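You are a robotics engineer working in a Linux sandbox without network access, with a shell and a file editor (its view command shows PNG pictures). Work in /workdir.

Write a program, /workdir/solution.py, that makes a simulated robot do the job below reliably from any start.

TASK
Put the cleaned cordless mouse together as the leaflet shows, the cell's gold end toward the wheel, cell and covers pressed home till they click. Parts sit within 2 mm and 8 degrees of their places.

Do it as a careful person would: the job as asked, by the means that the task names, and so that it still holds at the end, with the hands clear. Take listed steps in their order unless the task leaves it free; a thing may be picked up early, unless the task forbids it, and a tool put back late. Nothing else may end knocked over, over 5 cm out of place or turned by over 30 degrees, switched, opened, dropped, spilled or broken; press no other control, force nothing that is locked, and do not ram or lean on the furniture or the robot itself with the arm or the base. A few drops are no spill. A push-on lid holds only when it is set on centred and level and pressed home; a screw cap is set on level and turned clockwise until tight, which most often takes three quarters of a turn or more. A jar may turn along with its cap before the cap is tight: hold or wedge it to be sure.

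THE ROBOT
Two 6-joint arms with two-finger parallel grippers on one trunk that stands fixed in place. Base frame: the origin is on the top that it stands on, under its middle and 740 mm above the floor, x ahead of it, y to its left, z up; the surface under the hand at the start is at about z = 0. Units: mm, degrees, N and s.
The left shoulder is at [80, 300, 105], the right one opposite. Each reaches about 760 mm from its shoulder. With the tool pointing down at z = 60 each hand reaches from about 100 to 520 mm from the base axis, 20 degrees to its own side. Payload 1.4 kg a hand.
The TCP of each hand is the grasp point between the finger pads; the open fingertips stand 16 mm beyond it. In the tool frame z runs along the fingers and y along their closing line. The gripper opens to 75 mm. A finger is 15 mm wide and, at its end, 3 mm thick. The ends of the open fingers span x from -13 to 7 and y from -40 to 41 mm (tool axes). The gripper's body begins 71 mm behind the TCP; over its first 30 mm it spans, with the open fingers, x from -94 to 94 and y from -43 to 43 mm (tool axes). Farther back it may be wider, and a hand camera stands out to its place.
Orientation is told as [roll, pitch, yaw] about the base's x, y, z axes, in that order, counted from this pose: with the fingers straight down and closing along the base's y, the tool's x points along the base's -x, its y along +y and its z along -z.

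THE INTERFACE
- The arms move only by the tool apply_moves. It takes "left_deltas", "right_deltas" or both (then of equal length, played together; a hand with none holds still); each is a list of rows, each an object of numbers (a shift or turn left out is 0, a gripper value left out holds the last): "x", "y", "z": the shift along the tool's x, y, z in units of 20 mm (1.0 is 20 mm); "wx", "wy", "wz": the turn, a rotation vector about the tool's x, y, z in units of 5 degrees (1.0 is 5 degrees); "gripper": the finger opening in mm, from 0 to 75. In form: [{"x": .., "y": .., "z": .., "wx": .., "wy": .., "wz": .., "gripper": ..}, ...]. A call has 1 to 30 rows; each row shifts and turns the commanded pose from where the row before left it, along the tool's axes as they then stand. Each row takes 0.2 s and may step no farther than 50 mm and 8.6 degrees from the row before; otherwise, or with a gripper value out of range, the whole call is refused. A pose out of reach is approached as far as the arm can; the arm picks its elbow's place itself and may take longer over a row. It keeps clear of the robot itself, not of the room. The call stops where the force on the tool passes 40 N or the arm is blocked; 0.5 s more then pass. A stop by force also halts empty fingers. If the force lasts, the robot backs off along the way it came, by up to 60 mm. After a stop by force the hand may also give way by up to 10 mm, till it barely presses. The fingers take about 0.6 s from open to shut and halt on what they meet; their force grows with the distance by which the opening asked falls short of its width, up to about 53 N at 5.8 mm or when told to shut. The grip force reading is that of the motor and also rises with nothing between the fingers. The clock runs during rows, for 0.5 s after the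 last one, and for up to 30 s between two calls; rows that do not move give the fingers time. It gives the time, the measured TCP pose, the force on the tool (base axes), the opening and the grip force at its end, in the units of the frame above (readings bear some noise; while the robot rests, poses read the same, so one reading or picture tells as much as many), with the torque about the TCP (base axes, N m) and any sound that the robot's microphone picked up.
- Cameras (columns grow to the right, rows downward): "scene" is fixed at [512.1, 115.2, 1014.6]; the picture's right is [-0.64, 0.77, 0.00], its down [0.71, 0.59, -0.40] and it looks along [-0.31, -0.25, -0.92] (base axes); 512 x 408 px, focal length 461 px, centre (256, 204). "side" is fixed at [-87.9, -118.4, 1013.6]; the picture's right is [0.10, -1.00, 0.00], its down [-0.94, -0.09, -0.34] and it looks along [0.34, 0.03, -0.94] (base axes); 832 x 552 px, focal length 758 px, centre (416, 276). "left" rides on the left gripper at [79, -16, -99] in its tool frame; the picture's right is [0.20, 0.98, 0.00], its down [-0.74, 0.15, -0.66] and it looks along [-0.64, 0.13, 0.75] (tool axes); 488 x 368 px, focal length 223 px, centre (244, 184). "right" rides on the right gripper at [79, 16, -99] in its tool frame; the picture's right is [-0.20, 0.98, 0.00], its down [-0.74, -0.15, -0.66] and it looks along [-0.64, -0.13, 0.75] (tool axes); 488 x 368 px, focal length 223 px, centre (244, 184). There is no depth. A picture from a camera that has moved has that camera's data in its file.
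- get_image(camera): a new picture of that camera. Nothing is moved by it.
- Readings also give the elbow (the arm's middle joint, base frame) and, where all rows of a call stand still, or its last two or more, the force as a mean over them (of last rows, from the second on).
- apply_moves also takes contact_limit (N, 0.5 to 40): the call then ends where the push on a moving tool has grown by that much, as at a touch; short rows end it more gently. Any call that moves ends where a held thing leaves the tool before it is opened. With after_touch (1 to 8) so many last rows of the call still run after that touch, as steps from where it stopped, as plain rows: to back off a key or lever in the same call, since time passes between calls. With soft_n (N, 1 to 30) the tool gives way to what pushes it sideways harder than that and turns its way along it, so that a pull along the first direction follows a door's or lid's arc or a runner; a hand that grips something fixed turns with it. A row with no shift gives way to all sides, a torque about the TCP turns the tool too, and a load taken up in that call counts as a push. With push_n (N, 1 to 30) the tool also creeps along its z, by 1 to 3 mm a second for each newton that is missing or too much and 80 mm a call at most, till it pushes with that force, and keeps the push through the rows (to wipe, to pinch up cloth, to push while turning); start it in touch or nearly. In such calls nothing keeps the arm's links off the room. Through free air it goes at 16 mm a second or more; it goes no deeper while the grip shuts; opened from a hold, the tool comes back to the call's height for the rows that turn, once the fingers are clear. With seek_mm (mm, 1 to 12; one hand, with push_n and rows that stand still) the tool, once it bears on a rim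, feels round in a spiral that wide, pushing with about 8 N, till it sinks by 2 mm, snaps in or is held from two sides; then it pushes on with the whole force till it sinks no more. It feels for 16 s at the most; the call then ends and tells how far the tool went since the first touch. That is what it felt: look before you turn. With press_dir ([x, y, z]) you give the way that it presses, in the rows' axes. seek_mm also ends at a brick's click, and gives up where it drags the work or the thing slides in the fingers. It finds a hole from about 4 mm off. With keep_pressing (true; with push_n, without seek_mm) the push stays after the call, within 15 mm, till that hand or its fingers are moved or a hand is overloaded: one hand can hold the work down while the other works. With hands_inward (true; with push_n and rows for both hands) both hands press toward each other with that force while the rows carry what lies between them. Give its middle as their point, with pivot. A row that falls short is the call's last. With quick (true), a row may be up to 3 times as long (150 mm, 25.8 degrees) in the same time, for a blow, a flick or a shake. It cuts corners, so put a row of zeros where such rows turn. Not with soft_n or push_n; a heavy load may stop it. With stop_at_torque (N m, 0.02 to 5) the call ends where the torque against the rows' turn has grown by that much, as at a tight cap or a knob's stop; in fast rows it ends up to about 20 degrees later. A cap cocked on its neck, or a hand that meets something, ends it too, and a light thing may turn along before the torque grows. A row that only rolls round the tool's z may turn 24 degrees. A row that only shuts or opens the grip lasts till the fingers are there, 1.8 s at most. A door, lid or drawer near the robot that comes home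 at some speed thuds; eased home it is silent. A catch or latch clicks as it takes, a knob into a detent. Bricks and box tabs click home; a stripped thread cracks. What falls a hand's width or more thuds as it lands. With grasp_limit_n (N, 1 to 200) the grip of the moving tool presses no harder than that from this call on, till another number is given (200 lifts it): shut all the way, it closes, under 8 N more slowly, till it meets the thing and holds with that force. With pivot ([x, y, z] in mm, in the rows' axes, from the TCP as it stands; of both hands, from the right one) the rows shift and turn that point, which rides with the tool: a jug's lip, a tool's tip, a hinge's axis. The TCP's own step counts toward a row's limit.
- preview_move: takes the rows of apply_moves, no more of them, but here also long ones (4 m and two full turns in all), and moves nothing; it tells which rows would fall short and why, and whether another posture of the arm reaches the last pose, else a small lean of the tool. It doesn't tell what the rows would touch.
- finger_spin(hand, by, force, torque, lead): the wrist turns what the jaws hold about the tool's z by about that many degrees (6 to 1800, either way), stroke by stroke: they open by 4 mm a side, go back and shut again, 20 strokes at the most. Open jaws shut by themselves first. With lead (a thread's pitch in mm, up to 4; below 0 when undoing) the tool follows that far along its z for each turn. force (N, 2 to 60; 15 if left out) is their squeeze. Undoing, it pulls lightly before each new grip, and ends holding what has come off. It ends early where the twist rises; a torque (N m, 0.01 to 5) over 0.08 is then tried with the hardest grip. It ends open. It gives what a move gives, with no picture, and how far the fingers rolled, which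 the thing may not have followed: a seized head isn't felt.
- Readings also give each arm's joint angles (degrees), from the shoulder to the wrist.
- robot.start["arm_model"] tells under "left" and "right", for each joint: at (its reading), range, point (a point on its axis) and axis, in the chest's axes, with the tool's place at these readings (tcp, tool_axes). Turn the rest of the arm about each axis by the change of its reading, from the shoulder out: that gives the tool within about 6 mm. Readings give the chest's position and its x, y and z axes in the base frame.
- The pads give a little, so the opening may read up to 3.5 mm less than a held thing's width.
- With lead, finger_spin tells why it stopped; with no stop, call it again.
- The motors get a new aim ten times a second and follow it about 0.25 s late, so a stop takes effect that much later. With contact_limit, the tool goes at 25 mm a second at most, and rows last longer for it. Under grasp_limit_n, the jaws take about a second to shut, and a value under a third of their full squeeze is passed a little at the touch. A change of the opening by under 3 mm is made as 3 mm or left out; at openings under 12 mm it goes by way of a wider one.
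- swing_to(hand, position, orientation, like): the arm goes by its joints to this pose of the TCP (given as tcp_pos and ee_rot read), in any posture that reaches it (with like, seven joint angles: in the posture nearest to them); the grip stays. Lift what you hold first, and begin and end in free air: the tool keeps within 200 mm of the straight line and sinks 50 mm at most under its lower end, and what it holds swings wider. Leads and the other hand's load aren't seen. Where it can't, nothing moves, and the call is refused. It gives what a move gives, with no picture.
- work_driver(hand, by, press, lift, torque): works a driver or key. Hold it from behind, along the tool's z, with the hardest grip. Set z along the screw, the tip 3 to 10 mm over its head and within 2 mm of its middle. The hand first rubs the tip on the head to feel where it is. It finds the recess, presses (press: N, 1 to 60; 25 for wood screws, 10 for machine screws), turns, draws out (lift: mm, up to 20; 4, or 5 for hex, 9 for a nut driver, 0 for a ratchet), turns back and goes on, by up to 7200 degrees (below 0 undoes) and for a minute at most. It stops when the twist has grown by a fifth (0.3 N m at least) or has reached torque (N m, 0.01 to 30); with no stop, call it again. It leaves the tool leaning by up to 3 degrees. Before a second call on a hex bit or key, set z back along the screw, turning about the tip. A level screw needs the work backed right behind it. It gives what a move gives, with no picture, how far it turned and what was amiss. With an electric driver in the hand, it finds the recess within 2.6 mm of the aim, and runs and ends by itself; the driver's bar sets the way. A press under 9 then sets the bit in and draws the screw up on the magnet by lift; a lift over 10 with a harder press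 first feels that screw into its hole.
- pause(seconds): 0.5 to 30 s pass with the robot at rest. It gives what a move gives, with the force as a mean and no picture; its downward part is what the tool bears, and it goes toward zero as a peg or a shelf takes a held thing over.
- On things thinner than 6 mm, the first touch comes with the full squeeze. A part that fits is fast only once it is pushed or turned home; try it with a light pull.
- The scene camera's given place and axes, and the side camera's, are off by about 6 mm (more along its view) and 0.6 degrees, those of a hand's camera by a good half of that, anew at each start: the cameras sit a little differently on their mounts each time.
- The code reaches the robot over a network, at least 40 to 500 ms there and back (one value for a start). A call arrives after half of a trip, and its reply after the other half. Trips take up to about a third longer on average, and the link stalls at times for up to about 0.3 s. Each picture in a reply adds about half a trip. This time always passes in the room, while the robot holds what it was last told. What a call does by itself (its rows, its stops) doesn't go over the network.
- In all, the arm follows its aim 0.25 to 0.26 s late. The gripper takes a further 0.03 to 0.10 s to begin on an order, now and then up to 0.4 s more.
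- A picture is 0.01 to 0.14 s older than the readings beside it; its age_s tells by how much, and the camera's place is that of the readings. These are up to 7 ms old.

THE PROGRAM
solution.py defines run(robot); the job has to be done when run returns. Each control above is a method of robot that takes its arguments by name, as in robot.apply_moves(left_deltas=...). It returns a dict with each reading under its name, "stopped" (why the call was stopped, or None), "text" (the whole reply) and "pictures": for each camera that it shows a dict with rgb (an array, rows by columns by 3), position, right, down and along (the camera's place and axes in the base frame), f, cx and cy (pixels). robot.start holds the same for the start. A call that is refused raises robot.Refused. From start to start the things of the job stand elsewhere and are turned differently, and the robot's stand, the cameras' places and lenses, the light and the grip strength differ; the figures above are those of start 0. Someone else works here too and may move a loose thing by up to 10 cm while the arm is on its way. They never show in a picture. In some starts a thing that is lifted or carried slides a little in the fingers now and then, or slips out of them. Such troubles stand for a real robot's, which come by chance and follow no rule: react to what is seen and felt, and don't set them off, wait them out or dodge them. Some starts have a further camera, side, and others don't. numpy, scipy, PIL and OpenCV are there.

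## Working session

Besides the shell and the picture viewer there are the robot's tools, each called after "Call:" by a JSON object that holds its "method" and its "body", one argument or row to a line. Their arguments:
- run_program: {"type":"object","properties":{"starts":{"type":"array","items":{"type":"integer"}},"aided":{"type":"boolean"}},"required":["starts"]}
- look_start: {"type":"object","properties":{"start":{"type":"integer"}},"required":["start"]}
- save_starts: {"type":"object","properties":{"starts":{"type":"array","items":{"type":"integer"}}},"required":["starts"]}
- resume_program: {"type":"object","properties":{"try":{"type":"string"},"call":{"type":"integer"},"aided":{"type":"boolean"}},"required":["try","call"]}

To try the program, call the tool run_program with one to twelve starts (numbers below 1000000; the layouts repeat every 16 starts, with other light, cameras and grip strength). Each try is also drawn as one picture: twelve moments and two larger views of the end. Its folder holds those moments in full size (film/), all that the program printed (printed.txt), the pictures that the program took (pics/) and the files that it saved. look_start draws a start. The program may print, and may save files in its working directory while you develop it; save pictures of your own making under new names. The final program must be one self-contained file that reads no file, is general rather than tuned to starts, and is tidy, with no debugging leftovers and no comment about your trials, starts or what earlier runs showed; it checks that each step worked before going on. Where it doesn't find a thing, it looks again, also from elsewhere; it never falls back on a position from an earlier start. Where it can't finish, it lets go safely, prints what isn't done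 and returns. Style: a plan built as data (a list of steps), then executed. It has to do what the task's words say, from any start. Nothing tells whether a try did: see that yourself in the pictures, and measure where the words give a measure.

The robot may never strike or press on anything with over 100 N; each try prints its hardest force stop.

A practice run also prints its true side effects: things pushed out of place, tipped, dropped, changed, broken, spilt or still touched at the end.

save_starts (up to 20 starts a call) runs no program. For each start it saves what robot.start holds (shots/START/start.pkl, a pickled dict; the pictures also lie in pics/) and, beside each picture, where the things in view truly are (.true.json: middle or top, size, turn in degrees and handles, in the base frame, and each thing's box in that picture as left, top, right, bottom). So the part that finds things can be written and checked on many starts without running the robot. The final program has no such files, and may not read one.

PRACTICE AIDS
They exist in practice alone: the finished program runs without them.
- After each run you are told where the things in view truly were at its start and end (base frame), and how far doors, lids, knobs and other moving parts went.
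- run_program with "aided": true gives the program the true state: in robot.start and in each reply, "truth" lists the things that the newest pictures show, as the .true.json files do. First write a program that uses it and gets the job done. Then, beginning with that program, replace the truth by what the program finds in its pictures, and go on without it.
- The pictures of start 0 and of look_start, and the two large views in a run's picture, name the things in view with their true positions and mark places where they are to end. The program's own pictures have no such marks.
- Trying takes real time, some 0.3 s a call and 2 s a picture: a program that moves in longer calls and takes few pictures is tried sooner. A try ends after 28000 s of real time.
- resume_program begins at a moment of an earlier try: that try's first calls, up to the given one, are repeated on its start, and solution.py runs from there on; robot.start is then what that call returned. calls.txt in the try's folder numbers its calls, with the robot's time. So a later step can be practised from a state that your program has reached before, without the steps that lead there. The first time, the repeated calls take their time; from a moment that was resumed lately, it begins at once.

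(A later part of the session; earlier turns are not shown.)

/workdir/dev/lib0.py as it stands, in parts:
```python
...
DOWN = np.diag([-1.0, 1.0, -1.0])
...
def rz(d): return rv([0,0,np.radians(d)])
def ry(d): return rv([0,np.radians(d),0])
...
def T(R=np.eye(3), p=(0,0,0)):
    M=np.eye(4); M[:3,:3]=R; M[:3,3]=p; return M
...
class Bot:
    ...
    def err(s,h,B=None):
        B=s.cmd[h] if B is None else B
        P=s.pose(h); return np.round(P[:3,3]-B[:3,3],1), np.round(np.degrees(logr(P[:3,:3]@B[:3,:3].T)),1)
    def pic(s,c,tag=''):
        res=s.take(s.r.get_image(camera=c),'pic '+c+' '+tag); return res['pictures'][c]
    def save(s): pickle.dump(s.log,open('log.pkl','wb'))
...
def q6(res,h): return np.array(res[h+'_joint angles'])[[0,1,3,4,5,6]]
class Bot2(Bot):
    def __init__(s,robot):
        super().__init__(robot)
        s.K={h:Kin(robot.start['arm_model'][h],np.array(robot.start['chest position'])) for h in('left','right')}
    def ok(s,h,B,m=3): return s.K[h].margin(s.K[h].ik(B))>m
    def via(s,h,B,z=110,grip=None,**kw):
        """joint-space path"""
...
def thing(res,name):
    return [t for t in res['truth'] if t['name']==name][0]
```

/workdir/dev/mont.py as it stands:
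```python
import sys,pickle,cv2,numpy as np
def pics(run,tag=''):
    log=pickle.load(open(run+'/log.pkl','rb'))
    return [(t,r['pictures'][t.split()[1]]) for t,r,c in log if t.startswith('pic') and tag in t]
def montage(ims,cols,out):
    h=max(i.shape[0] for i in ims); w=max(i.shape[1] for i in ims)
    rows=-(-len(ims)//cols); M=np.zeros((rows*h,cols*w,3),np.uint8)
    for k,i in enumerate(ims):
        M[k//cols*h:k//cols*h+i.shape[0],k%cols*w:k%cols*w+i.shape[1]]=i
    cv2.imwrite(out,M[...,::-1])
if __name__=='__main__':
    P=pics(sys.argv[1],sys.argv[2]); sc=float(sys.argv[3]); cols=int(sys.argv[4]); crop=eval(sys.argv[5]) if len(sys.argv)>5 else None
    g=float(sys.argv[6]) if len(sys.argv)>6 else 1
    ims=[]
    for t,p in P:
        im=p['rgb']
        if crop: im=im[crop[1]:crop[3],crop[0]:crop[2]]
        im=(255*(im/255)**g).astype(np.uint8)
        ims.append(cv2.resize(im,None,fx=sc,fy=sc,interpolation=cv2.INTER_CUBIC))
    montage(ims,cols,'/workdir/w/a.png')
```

View /workdir/w/a.png

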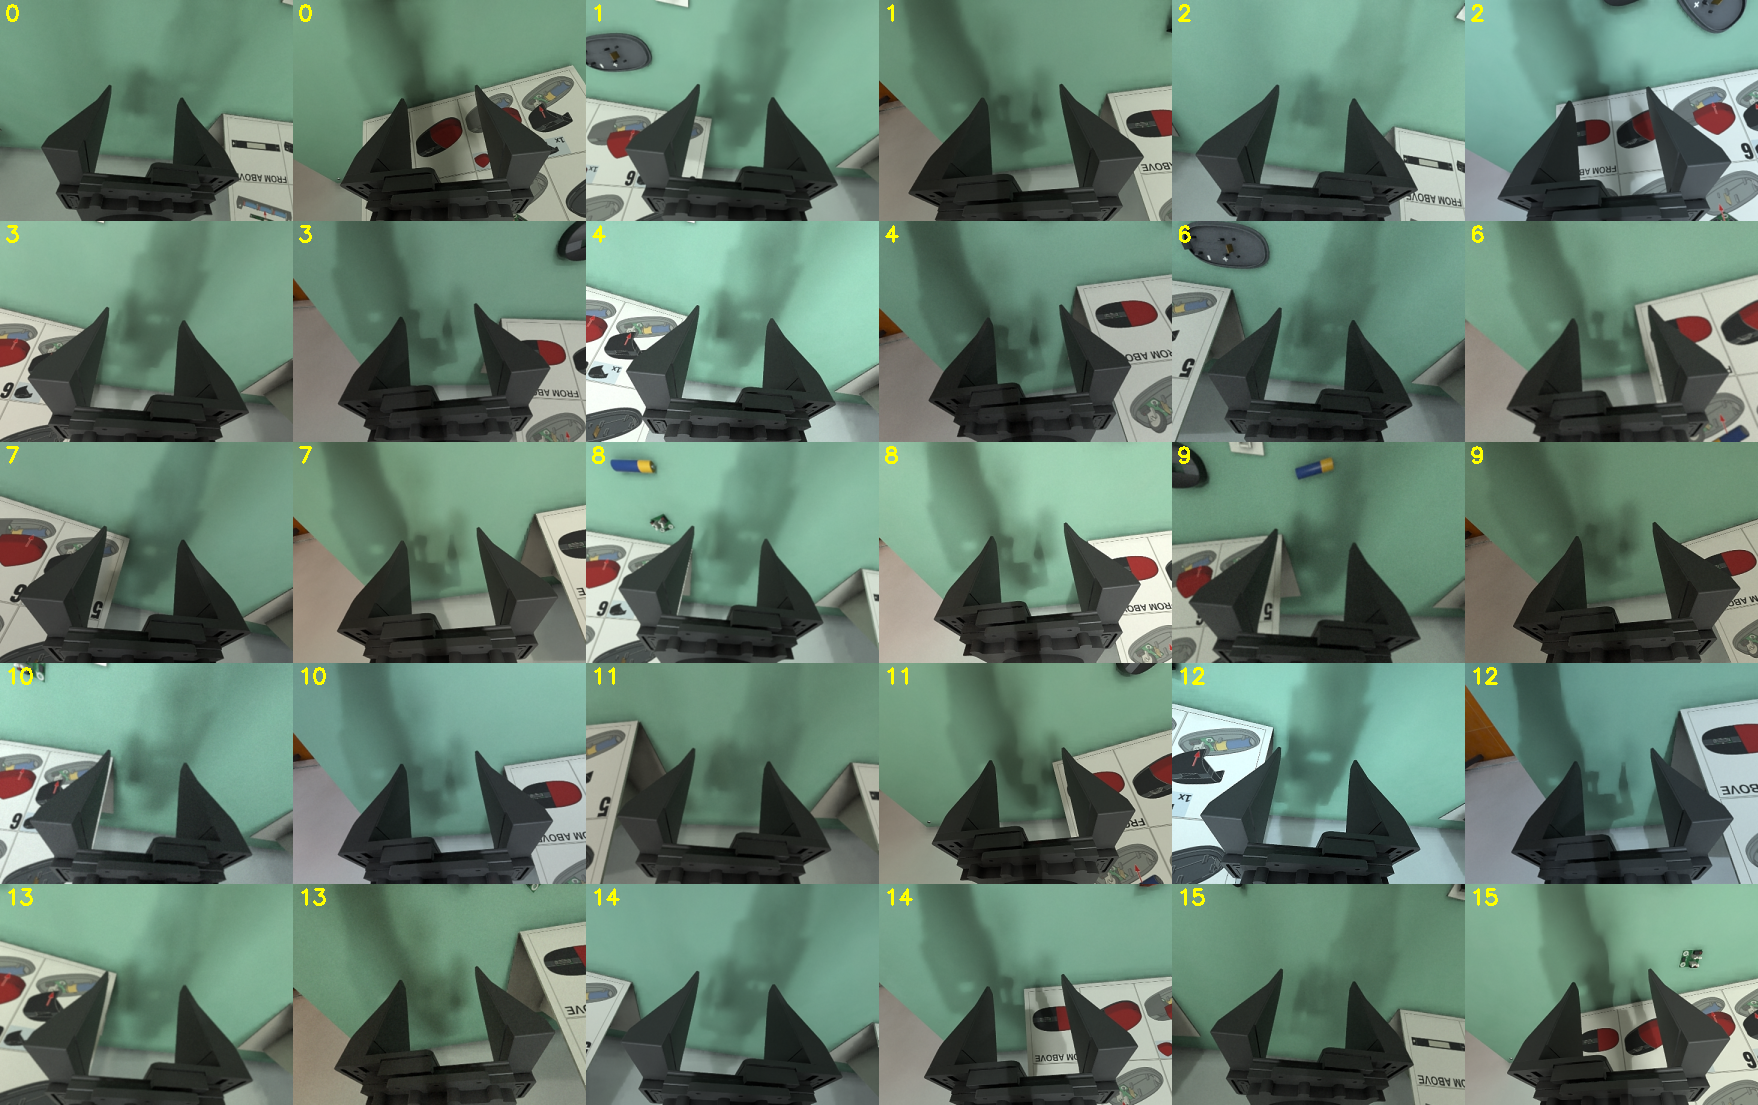

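```bash
cd /workdir/dev; cat > e3.py <<'EOF'
def run(robot):
    b=Bot2(robot)
    S=robot.start
    def snap(h,B,tag):
        if not b.ok(h,B): print('skip',tag); return
        r=b.via(h,B,z=70); b.pic(h,tag); print(tag,b.err(h),q6(r,h),r[h+'_force'])
    def close(h,p,yaw,pitch,tipz,xo=-0.17):
        R=rz(yaw)@ry(pitch)@DOWN
        c=np.array([79,-16 if h=='left' else 16,-99.]); d=np.array([xo,0.05 if h=='left' else -0.05,0.95]); d/=np.linalg.norm(d)
        dist=55
        while True:
            B=T(R,np.array(p)-R@(c+d*dist))
            tip=min((B@[x,y,16,1])[2] for x in(-13,7) for y in(-41,41))
            if tip>tipz and (B@[*c,1])[2]>62: return B
            dist+=2
    h='left'
    for name in NAMES:
        t=thing(S,name); p=np.array(t['centre'])
        az=np.degrees(np.arctan2(p[1]-300,p[0]-60))
        big=name[-5:] in('shell','cover')
        for dy,pt in ((-100,-40),(-100,-20),(-90,0),(-55,-20),(-55,-45),(0,-45),(0,-25),(0,5),(55,-20),(55,-45),(100,-40),(100,-20),(90,0)):
            B=close(h,p,az+dy,pt,40 if big else 34,(-0.36 if big else -0.22) if pt>-40 else (-0.42 if big else -0.3))
            if max((B@[x,y,z,1])[0] for x in(-94,94) for y in(-45,45) for z in (0,-100))>LEAF: print('leaf',name); continue
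            snap(h,B,name)
    b.save()
NAMES=['mouse bottom shell','mouse board','mouse wheel','button cover']
LEAF=520
EOF
cat lib0.py e3.py > ../solution.py
```

```text
(no output)
```

Call:
{"method": "save_starts", "body": {
  "starts": [19,20,21,25,26,29,35,36,37,41,42,45,51,52,57,58,61]
}}

```text
shots/19: start.pkl, pics/000_scene.true.json, pics/000_right.true.json, pics/000_left.true.json, pics/000_side.true.json
shots/20: start.pkl, pics/000_scene.true.json, pics/000_right.true.json, pics/000_left.true.json, pics/000_side.true.json
start 21: the simulator could not run this start; take another
shots/25: start.pkl, pics/000_scene.true.json, pics/000_right.true.json, pics/000_left.true.json, pics/000_side.true.json
shots/26: start.pkl, pics/000_scene.true.json, pics/000_right.true.json, pics/000_left.true.json, pics/000_side.true.json
shots/29: start.pkl, pics/000_scene.true.json, pics/000_right.true.json, pics/000_left.true.json, pics/000_side.true.json
shots/35: start.pkl, pics/000_scene.true.json, pics/000_right.true.json, pics/000_left.true.json, pics/000_side.true.json
shots/36: start.pkl, pics/000_scene.true.json, pics/000_right.true.json, pics/000_left.true.json, pics/000_side.true.json
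shots/37: start.pkl, pics/000_scene.true.json, pics/000_right.true.json, pics/000_left.true.json, pics/000_side.true.json
shots/41: start.pkl, pics/000_scene.true.json, pics/000_right.true.json, pics/000_left.true.json, pics/000_side.true.json
shots/42: start.pkl, pics/000_scene.true.json, pics/000_right.true.json, pics/000_left.true.json, pics/000_side.true.json
shots/45: start.pkl, pics/000_scene.true.json, pics/000_right.true.json, pics/000_left.true.json, pics/000_side.true.json
shots/51: start.pkl, pics/000_scene.true.json, pics/000_right.true.json, pics/000_left.true.json, pics/000_side.true.json
shots/52: start.pkl, pics/000_scene.true.json, pics/000_right.true.json, pics/000_left.true.json, pics/000_side.true.json
shots/57: start.pkl, pics/000_scene.true.json, pics/000_right.true.json, pics/000_left.true.json, pics/000_side.true.json
shots/58: start.pkl, pics/000_scene.true.json, pics/000_right.true.json, pics/000_left.true.json, pics/000_side.true.json
shots/61: start.pkl, pics/000_scene.true.json, pics/000_right.true.json, pics/000_left.true.json, pics/000_side.true.json
```

```bash
cd /workdir; python3 -c "
import json,pickle,glob,os,cv2,numpy as np
for s in sorted(map(int,os.listdir('shots'))):
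    if not os.path.exists(f'shots/{s}/start.pkl'): continue
    d=pickle.load(open(f'shots/{s}/start.pkl','rb'))
    t=json.load(open(f'shots/{s}/pics/000_scene.true.json'))
    q=[]
    for h in ('left','right'):
        g=d['pictures'][h]['rgb'][...,1].astype(np.float32)
        gr=np.hypot(cv2.Sobel(g,-1,1,0),cv2.Sobel(g,-1,0,1))/8
        q.append((int(np.median(g[:100])), round(float(np.percentile(gr[140:260],99.7)/np.median(g[:150])),2), round(float((g-cv2.blur(g,(5,5)))[5:60,200:300].std()),1),d['pictures'][h]['f']))
    if s>15 or 1: print(s,s%16,list(d['pictures']),q,[(int(th['centre'][0]),int(th['centre'][1]),int(th['yaw'])) for th in t['things'][:6]] if s>15 else '')
"

```

```text
0 0 ['scene', 'right', 'left', 'side'] [(149, 0.45, 1.1, 222.8), (155, 0.55, 0.9, 222.8)] 
1 1 ['scene', 'right', 'left', 'side'] [(175, 0.31, 0.6, 222.8), (147, 0.54, 0.9, 222.8)] 
2 2 ['scene', 'right', 'left', 'side'] [(175, 0.29, 1.4, 222.8), (179, 0.48, 2.3, 222.8)] 
3 3 ['scene', 'right', 'left', 'side'] [(167, 0.39, 0.9, 222.8), (140, 0.47, 1.2, 222.8)] 
4 4 ['scene', 'right', 'left', 'side'] [(211, 0.47, 1.4, 222.8), (148, 0.51, 1.5, 222.8)] 
6 6 ['scene', 'right', 'left', 'side'] [(142, 0.41, 2.0, 222.8), (167, 0.33, 1.6, 222.8)] 
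7 7 ['scene', 'right', 'left', 'side'] [(156, 0.46, 1.0, 222.8), (167, 0.47, 0.9, 222.8)] 
8 8 ['scene', 'right', 'left', 'side'] [(183, 0.33, 0.9, 222.8), (200, 0.49, 1.2, 222.8)] 
9 9 ['scene', 'right', 'left', 'side'] [(140, 0.28, 3.6, 222.8), (136, 0.63, 1.6, 222.8)] 
10 10 ['scene', 'right', 'left', 'side'] [(182, 0.36, 2.2, 222.8), (172, 0.45, 1.2, 222.8)] 
11 11 ['scene', 'right', 'left', 'side'] [(143, 0.35, 1.0, 222.8), (160, 0.54, 0.8, 222.8)] 
12 12 ['scene', 'right', 'left', 'side'] [(190, 0.57, 1.2, 222.8), (154, 0.54, 1.1, 222.8)] 
13 13 ['scene', 'right', 'left', 'side'] [(178, 0.3, 1.3, 222.8), (146, 0.46, 2.2, 222.8)] 
14 14 ['scene', 'right', 'left', 'side'] [(163, 0.33, 0.7, 222.8), (165, 0.49, 0.9, 222.8)] 
15 15 ['scene', 'right', 'left', 'side'] [(141, 0.32, 1.4, 222.8), (177, 0.45, 0.8, 222.8)] 
19 3 ['scene', 'right', 'left', 'side'] [(185, 0.28, 1.7, 222.8), (184, 0.46, 1.6, 222.8)] [(278, 72, -178), (208, -94, 15), (166, 41, 65), (383, 21, -104), (357, -104, -161), (285, -233, 48)]
20 4 ['scene', 'right', 'left', 'side'] [(179, 0.53, 0.7, 222.8), (159, 0.61, 0.8, 222.8)] [(232, -50, 178), (167, 295, 85), (191, 83, 69), (321, 42, -95), (332, -63, 149), (280, -232, -111)]
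25 9 ['scene', 'right', 'left', 'side'] [(122, 0.44, 4.0, 222.8), (148, 0.55, 1.8, 222.8)] [(161, -16, -100), (341, 29, -15), (255, 158, 88), (346, 290, 20), (359, 118, -3), (207, -126, -36)]
26 10 ['scene', 'right', 'left', 'side'] [(148, 0.46, 1.0, 222.8), (147, 0.41, 1.3, 222.8)] [(149, -34, -164), (354, 133, 162), (301, 23, 137), (139, 321, 174), (81, 135, -135), (245, -75, -160)]
29 13 ['scene', 'right', 'left', 'side'] [(157, 0.51, 1.1, 222.8), (155, 0.42, 2.2, 222.8)] [(255, -35, -25), (341, -147, 43), (348, 104, 159), (215, 322, -58), (127, -182, -8), (291, -232, -136)]
35 3 ['scene', 'right', 'left', 'side'] [(165, 0.35, 1.0, 222.8), (171, 0.5, 0.7, 222.8)] [(278, 72, -178), (208, -94, 15), (166, 41, 65), (383, 21, -104), (357, -104, -161), (285, -233, 48)]
36 4 ['scene', 'right', 'left', 'side'] [(170, 0.38, 0.7, 222.8), (148, 0.65, 1.7, 222.8)] [(232, -50, 178), (167, 295, 85), (191, 83, 69), (321, 42, -95), (332, -63, 149), (280, -232, -111)]
37 5 ['scene', 'right', 'left', 'side'] [(131, 0.37, 0.9, 222.8), (117, 0.54, 1.8, 222.8)] [(262, -134, 168), (172, 137, -119), (231, 24, -141), (323, 34, -8), (292, 141, -73), (143, -88, -67)]
41 9 ['scene', 'right', 'left', 'side'] [(130, 0.45, 5.5, 222.8), (132, 0.41, 0.7, 222.8)] [(161, -16, -100), (341, 29, -15), (255, 158, 88), (346, 290, 20), (359, 118, -3), (207, -126, -36)]
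42 10 ['scene', 'right', 'left', 'side'] [(126, 0.47, 2.1, 222.8), (135, 0.48, 2.4, 222.8)] [(149, -34, -164), (354, 133, 162), (301, 23, 137), (139, 321, 174), (81, 135, -135), (245, -75, -160)]
45 13 ['scene', 'right', 'left', 'side'] [(173, 0.42, 0.7, 222.8), (136, 0.5, 2.0, 222.8)] [(255, -35, -25), (341, -147, 43), (348, 104, 159), (215, 322, -58), (127, -182, -8), (291, -232, -136)]
51 3 ['scene', 'right', 'left', 'side'] [(175, 0.39, 0.8, 222.8), (155, 0.52, 1.2, 222.8)] [(278, 72, -178), (208, -94, 15), (166, 41, 65), (383, 21, -104), (357, -104, -161), (285, -233, 48)]
52 4 ['scene', 'right', 'left', 'side'] [(174, 0.45, 1.3, 222.8), (200, 0.34, 2.3, 222.8)] [(232, -50, 178), (167, 295, 85), (191, 83, 69), (321, 42, -95), (332, -63, 149), (280, -232, -111)]
57 9 ['scene', 'right', 'left', 'side'] [(105, 0.47, 4.8, 222.8), (126, 0.58, 1.9, 222.8)] [(161, -16, -100), (341, 29, -15), (255, 158, 88), (346, 290, 20), (359, 118, -3), (207, -126, -36)]
58 10 ['scene', 'right', 'left', 'side'] [(147, 0.56, 0.8, 222.8), (138, 0.38, 1.2, 222.8)] [(149, -34, -164), (354, 133, 162), (301, 23, 137), (139, 321, 174), (81, 135, -135), (245, -75, -160)]
61 13 ['scene', 'right', 'left', 'side'] [(151, 0.45, 2.2, 222.8), (160, 0.4, 1.1, 222.8)] [(255, -35, -25), (341, -147, 43), (348, 104, 159), (215, 322, -58), (127, -182, -8), (291, -232, -136)]
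```

```bash
cd /workdir/dev; sed -i "s/^NAMES=.*/NAMES=['mouse board','mouse wheel','palm cover']/; s/^LEAF=.*/LEAF=500/" e3.py; cat lib0.py e3.py > ../solution.py
```

```text
(no output)
```

Call:
{"method": "run_program", "body": {
  "starts": [58],
  "aided": true
}}

```text
start 58: the program ran to its end; ended at 115 s after 70 calls; force stops 0; side effects: none; picture: runs/007_start58/film.png
truly, at the start (base frame, mm): mouse bottom shell middle [149.0, -34.0, 10.0], turned -164.0 degrees; mouse board middle [354.0, 133.0, 8.0], turned 162.0 degrees; mouse wheel middle [301.0, 23.0, 12.0], turned 137.0 degrees; penlight cell middle [139.0, 321.0, 7.0], turned 174.0 degrees; button cover middle [81.0, 135.0, 14.0], turned -135.0 degrees; palm cover middle [245.0, -75.0, 15.0], turned -160.0 degrees; wheel holder middle [318.0, 205.0, 5.0], turned -90.0 degrees; cell rest middle [268.0, 280.0, 3.0], turned -90.0 degrees; leaflet middle [575.0, 33.0, 133.0], turned -87.0 degrees; scorched cell middle [279.0, 685.0, 13.0], turned -90.0 degrees; spare cell rest middle [278.0, 685.0, 3.0], turned -90.0 degrees
truly, at the end (base frame, mm): mouse bottom shell middle [149.0, -34.0, 10.0], turned -164.0 degrees; mouse board middle [354.0, 133.0, 8.0], turned 162.0 degrees; mouse wheel middle [301.0, 23.0, 12.0], turned 137.0 degrees; penlight cell middle [139.0, 321.0, 7.0], turned 174.0 degrees; button cover middle [81.0, 135.0, 14.0], turned -135.0 degrees; palm cover middle [245.0, -75.0, 15.0], turned -160.0 degrees; wheel holder middle [318.0, 205.0, 5.0], turned -90.0 degrees; leaflet middle [575.0, 33.0, 133.0], turned -87.0 degrees; cell rest middle [268.0, 280.0, 3.0], turned -90.0 degrees
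68.2  69.3 -97.2] [2.5, -2.2, 0.2]
mouse wheel (array([-1.3, -1.5, 10.8]), array([-1.3,  0.3, -0.8])) [ 62.5  25.5  87.6  65.8  89.1 -77.3] [-0.2, 0.2, 1.7]
mouse wheel (array([-0.2,  2.3, -4.7]), array([ 1.5, -0.3, -1.2])) [ 51.3  24.4  91.6  52.9  75.1 -52.4] [3.0, -2.1, 0.3]
mouse wheel (array([ 0.2,  1.1, -1.5]), array([1.5, 0.4, 0.8])) [ 39.8  13.9 111.4  32.2  51.7 -55.1] [2.5, -1.5, 0.3]
mouse wheel (array([0.3, 0.9, 4. ]), array([ 0.4,  0. , -0.9])) [ 46.7   1.6 128.5   5.2  87.9  -2.4] [0.5, -1.3, 0.9]
mouse wheel (array([ 2.6, -2.3, 11.1]), array([-1.5, -0.8, -0.8])) [ 47.2  16.5 101.   35.8  88.5  -2.2] [0.9, 0.6, 1.4]
skip mouse wheel
mouse wheel (array([-3.2, -3.6, 11.9]), array([-0.9, -0.1, -1.6])) [ 45.7  19.1  95.5  51.6 104.7  48.6] [-1.0, 0.2, 2.1]
mouse wheel (array([-2.8,  0.4, -1.1]), array([ 0.8,  1.6, -0.7])) [ 56.8   9.8 116.5  30.4 127.9  53.6] [1.5, -2.1, -0.2]
mouse wheel (array([ 1.8,  0.2, 10.4]), array([-0.4, -0.4, -0.8])) [ 56.9  26.6  88.8  77.9 128.  111.9] [-0.7, 0.2, 0.7]
mouse wheel (array([ 0.9,  0.7, -1.3]), array([1. , 0. , 0.4])) [ 45.7  21.1  95.3  66.9 110.6  97.6] [1.4, -2.0, 0.1]
mouse wheel (array([ 1.3,  0.4, 10. ]), array([ 0.2, -1.3,  0.4])) [34.9 22.  92.8 64.3 90.9 76.3] [-1.1, 1.0, 0.7]
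skip palm cover
palm cover (array([3.2, 3.1, 9.5]), array([-0.1, -1.1,  1. ])) [ 63.5  36.   68.8  77.9  71.2 -99.8] [-0.5, 1.0, 0.8]
palm cover (array([-0.6, -1. , 11.5]), array([-1.4,  0.3, -0.6])) [ 72.8  36.   69.8  72.9  89.2 -81.6] [-0.3, 0.9, 0.7]
palm cover (array([ 0.4,  2.3, -7.9]), array([ 2. , -0.3, -0.8])) [ 63.1  33.3  77.4  59.7  74.6 -55. ] [1.6, -3.4, -0.4]
palm cover (array([ 1.4,  2.3, -5.5]), array([2.2, 0.5, 0.7])) [ 49.9  21.4 100.4  40.   50.  -60.8] [2.2, -2.7, -0.1]
palm cover (array([-0.4,  0. ,  0.5]), array([ 0.8,  0.3, -1.1])) [ 62.    3.5 125.7   6.6  88.1  -2.1] [1.4, -2.2, 0.0]
palm cover (array([ 0.2, -1.7,  8.2]), array([-1.5, -0.3, -0.7])) [62.3 21.2 93.9 38.3 88.6 -1.7] [-0.2, 0.9, 0.4]
skip palm cover
palm cover (array([-0.6, -0.5, 11.6]), array([-1.3,  0. , -0.6])) [ 63.1  26.7  83.3  56.7 105.4  52.1] [-0.1, 1.5, 0.7]
palm cover (array([-2.4,  0.9, -4.5]), array([ 1.5,  1.4, -1. ])) [ 76.6  17.5 105.6  37.6 129.7  59.3] [0.0, -1.6, -0.6]
skip palm cover
palm cover (array([ 0.6, -0.7,  6.3]), array([-0.5, -1. , -1.3])) [ 64.4  32.   76.1  74.6 110.3 100.1] [-0.4, 2.2, 1.0]
palm cover (array([ 1. , -0.2,  9.8]), array([-0.1, -1.3,  0.4])) [54.4 32.2 76.2 70.7 91.  81.1] [-0.3, 0.2, 1.7]
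```

```bash
cd /workdir/dev; sed -i "s/^NAMES=.*/NAMES=['mouse bottom shell','button cover','penlight cell']/; s/^LEAF=.*/LEAF=480/" e3.py; cat lib0.py e3.py > ../solution.py
```

```text
(no output)
```

Call:
{"method": "run_program", "body": {
  "starts": [20],
  "aided": true
}}

```text
start 20: the program ran to its end; ended at 111 s after 66 calls; force stops 0; side effects: none; picture: runs/008_start20/film.png
truly, at the start (base frame, mm): mouse bottom shell middle [232.0, -50.0, 10.0], turned 178.0 degrees; mouse board middle [167.0, 295.0, 8.0], turned 85.0 degrees; mouse wheel middle [191.0, 83.0, 12.0], turned 69.0 degrees; penlight cell middle [321.0, 42.0, 7.0], turned -95.0 degrees; button cover middle [332.0, -63.0, 14.0], turned 149.0 degrees; palm cover middle [280.0, -232.0, 15.0], turned -111.0 degrees; wheel holder middle [318.0, 205.0, 5.0], turned -90.0 degrees; cell rest middle [268.0, 280.0, 3.0], turned -90.0 degrees; leaflet middle [550.0, -4.0, 133.0], turned -98.0 degrees
truly, at the end (base frame, mm): mouse bottom shell middle [232.0, -50.0, 10.0], turned 178.0 degrees; mouse board middle [167.0, 295.0, 8.0], turned 85.0 degrees; mouse wheel middle [191.0, 83.0, 12.0], turned 69.0 degrees; penlight cell middle [321.0, 42.0, 7.0], turned -95.0 degrees; button cover middle [332.0, -63.0, 14.0], turned 149.0 degrees; palm cover middle [280.0, -232.0, 15.0], turned -111.0 degrees; wheel holder middle [318.0, 205.0, 5.0], turned -90.0 degrees; leaflet middle [550.0, -4.0, 133.0], turned -98.0 degrees; cell rest middle [268.0, 280.0, 3.0], turned -90.0 degrees
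utton cover (array([ -1.9,   1.9, -12. ]), array([ 2.1,  0.6, -1. ])) [ 52.7  42.9  62.6  65.2  74.2 -55. ] [3.3, -4.2, 0.2]
button cover (array([-1.3, -0. , -5.2]), array([1.7, 0.9, 0.4])) [ 40.5  28.3  90.6  41.9  50.  -59.6] [2.2, -2.8, 0.8]
button cover (array([0.9, 1.6, 0.5]), array([ 0.7,  0.4, -0.5])) [ 51.4  10.3 118.    7.5  88.5  -1.7] [1.2, -2.0, 1.1]
button cover (array([ 3.3, -0.3, 10.1]), array([-1.7, -0.9, -0.5])) [51.5 28.6 82.8 41.7 88.8 -1.8] [-1.1, 2.4, 0.1]
skip button cover
button cover (array([ 1.8,  0.7, 14.5]), array([-1.4, -0.2, -0.7])) [ 52.2  35.3  69.5  61.7 105.3  51.8] [-0.5, 0.6, 0.5]
button cover (array([-1.3,  2.5, -6.1]), array([ 1.3,  1.6, -0.4])) [ 64.9  24.5  96.4  39.4 129.5  58.7] [1.3, -2.4, 1.0]
skip button cover
button cover (array([ 0.4, -2.9, 14.2]), array([-1.4, -1.6, -1. ])) [ 54.   40.3  61.   80.1 110.1 100.5] [0.8, 0.0, 0.9]
button cover (array([ 0.4,  0.5, 11.4]), array([-0.3, -1.3,  0.8])) [44.4 40.9 61.9 76.1 90.7 82.1] [0.0, -0.7, 1.1]
penlight cell (array([-3.4,  2.4, -3.6]), array([ 2. ,  0.9, -0. ])) [  36.9   33.3   82.1   80.6   53.2 -112.3] [1.6, -1.5, -0.1]
penlight cell (array([-2. ,  1.2, -1.5]), array([ 0.2,  1.3, -0.5])) [ 47.7  25.   89.9  68.9  69.4 -98. ] [1.6, -1.6, 0.5]
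penlight cell (array([ 0.2, -0.9, 11. ]), array([-1.3,  0.1, -0.3])) [ 57.8  25.5  87.5  66.1  89.2 -77.1] [0.6, 0.2, 1.2]
penlight cell (array([-1.3,  1.5, -3.2]), array([ 1.4,  0.1, -1. ])) [ 46.7  24.   91.9  53.2  74.8 -52.4] [2.0, -2.2, 1.2]
penlight cell (array([-0.8,  1.7, -0.1]), array([1.3, 0.7, 0.8])) [ 34.1  12.9 112.3  33.2  50.9 -56.6] [1.8, -0.9, -0.1]
penlight cell (array([0.7, 1.1, 5.1]), array([ 0. , -0.1, -0.7])) [ 42.3  -0.5 130.7   4.8  87.9  -2.1] [1.6, -0.3, 1.1]
penlight cell (array([ 3.8, -0.1, 11.8]), array([-1.1, -0.9, -0.1])) [ 42.7  15.8 101.9  35.9  88.9  -1.8] [0.3, 0.9, 1.2]
skip penlight cell
penlight cell (array([-5.3, -3.8, 11. ]), array([-0.9, -0.1, -1.3])) [ 41.9  18.4  96.6  51.4 104.8  49.4] [-0.2, 0.5, 1.2]
penlight cell (array([-1.7,  1.3,  2.6]), array([ 0.3,  1.2, -0.4])) [ 53.8   8.7 117.   31.6 128.7  55.5] [1.3, -1.0, 1.0]
penlight cell (array([ 1.5,  0.9, 12.2]), array([-0.2, -1. , -0.7])) [ 53.8  27.1  88.   79.  128.2 113.7] [0.5, -0.3, 1.2]
penlight cell (array([-1.8,  1.2, -0.8]), array([1.1, 0.2, 0.6])) [ 42.1  20.8  95.6  67.3 110.5  98.6] [2.3, -2.4, 0.1]
penlight cell (array([-0.4,  0.1, 10.5]), array([ 0.2, -1.1,  0.6])) [31.  21.8 92.9 64.5 90.8 76.8] [0.5, 0.4, 1.5]
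```

```bash
cd /workdir/dev; cat > mont2.py <<'EOF'
import sys,pickle,cv2,numpy as np
from mont import *
def proj(p,X):
    d=np.array(X)-p['position']; return np.array([p['cx']+p['f']*(d@p['right'])/(d@p['along']),p['cy']+p['f']*(d@p['down'])/(d@p['along'])]),d@p['along']
if __name__=='__main__':
    run,tag,X,size,out,cols,g=sys.argv[1],sys.argv[2],eval(sys.argv[3]),float(sys.argv[4]),int(sys.argv[5]),int(sys.argv[6]),float(sys.argv[7])
    ims=[]
    for t,p in pics(run,tag):
        (u,v),z=proj(p,X); k=out/(size*p['f']/z)
        M=np.array([[-k,0,out/2+k*u],[0,-k,out/2+k*v]])
        im=cv2.warpAffine((255*(p['rgb']/255)**g).astype(np.uint8),M,(out,out),flags=cv2.INTER_CUBIC)
        cv2.putText(im,str(len(ims)),(5,20),0,.7,(255,255,0),2); ims.append(im)
    montage(ims,cols,'/workdir/w/a.png')
EOF
python3 mont2.py ../runs/007_start58 board "(354,133,8)" 75 480 4 0.7; cp ../w/a.png ../w/b.png;python3 mont2.py ../runs/008_start20 shell "(232,-50,8)" 150 640 3 0.6
```

```text
(no output)
```

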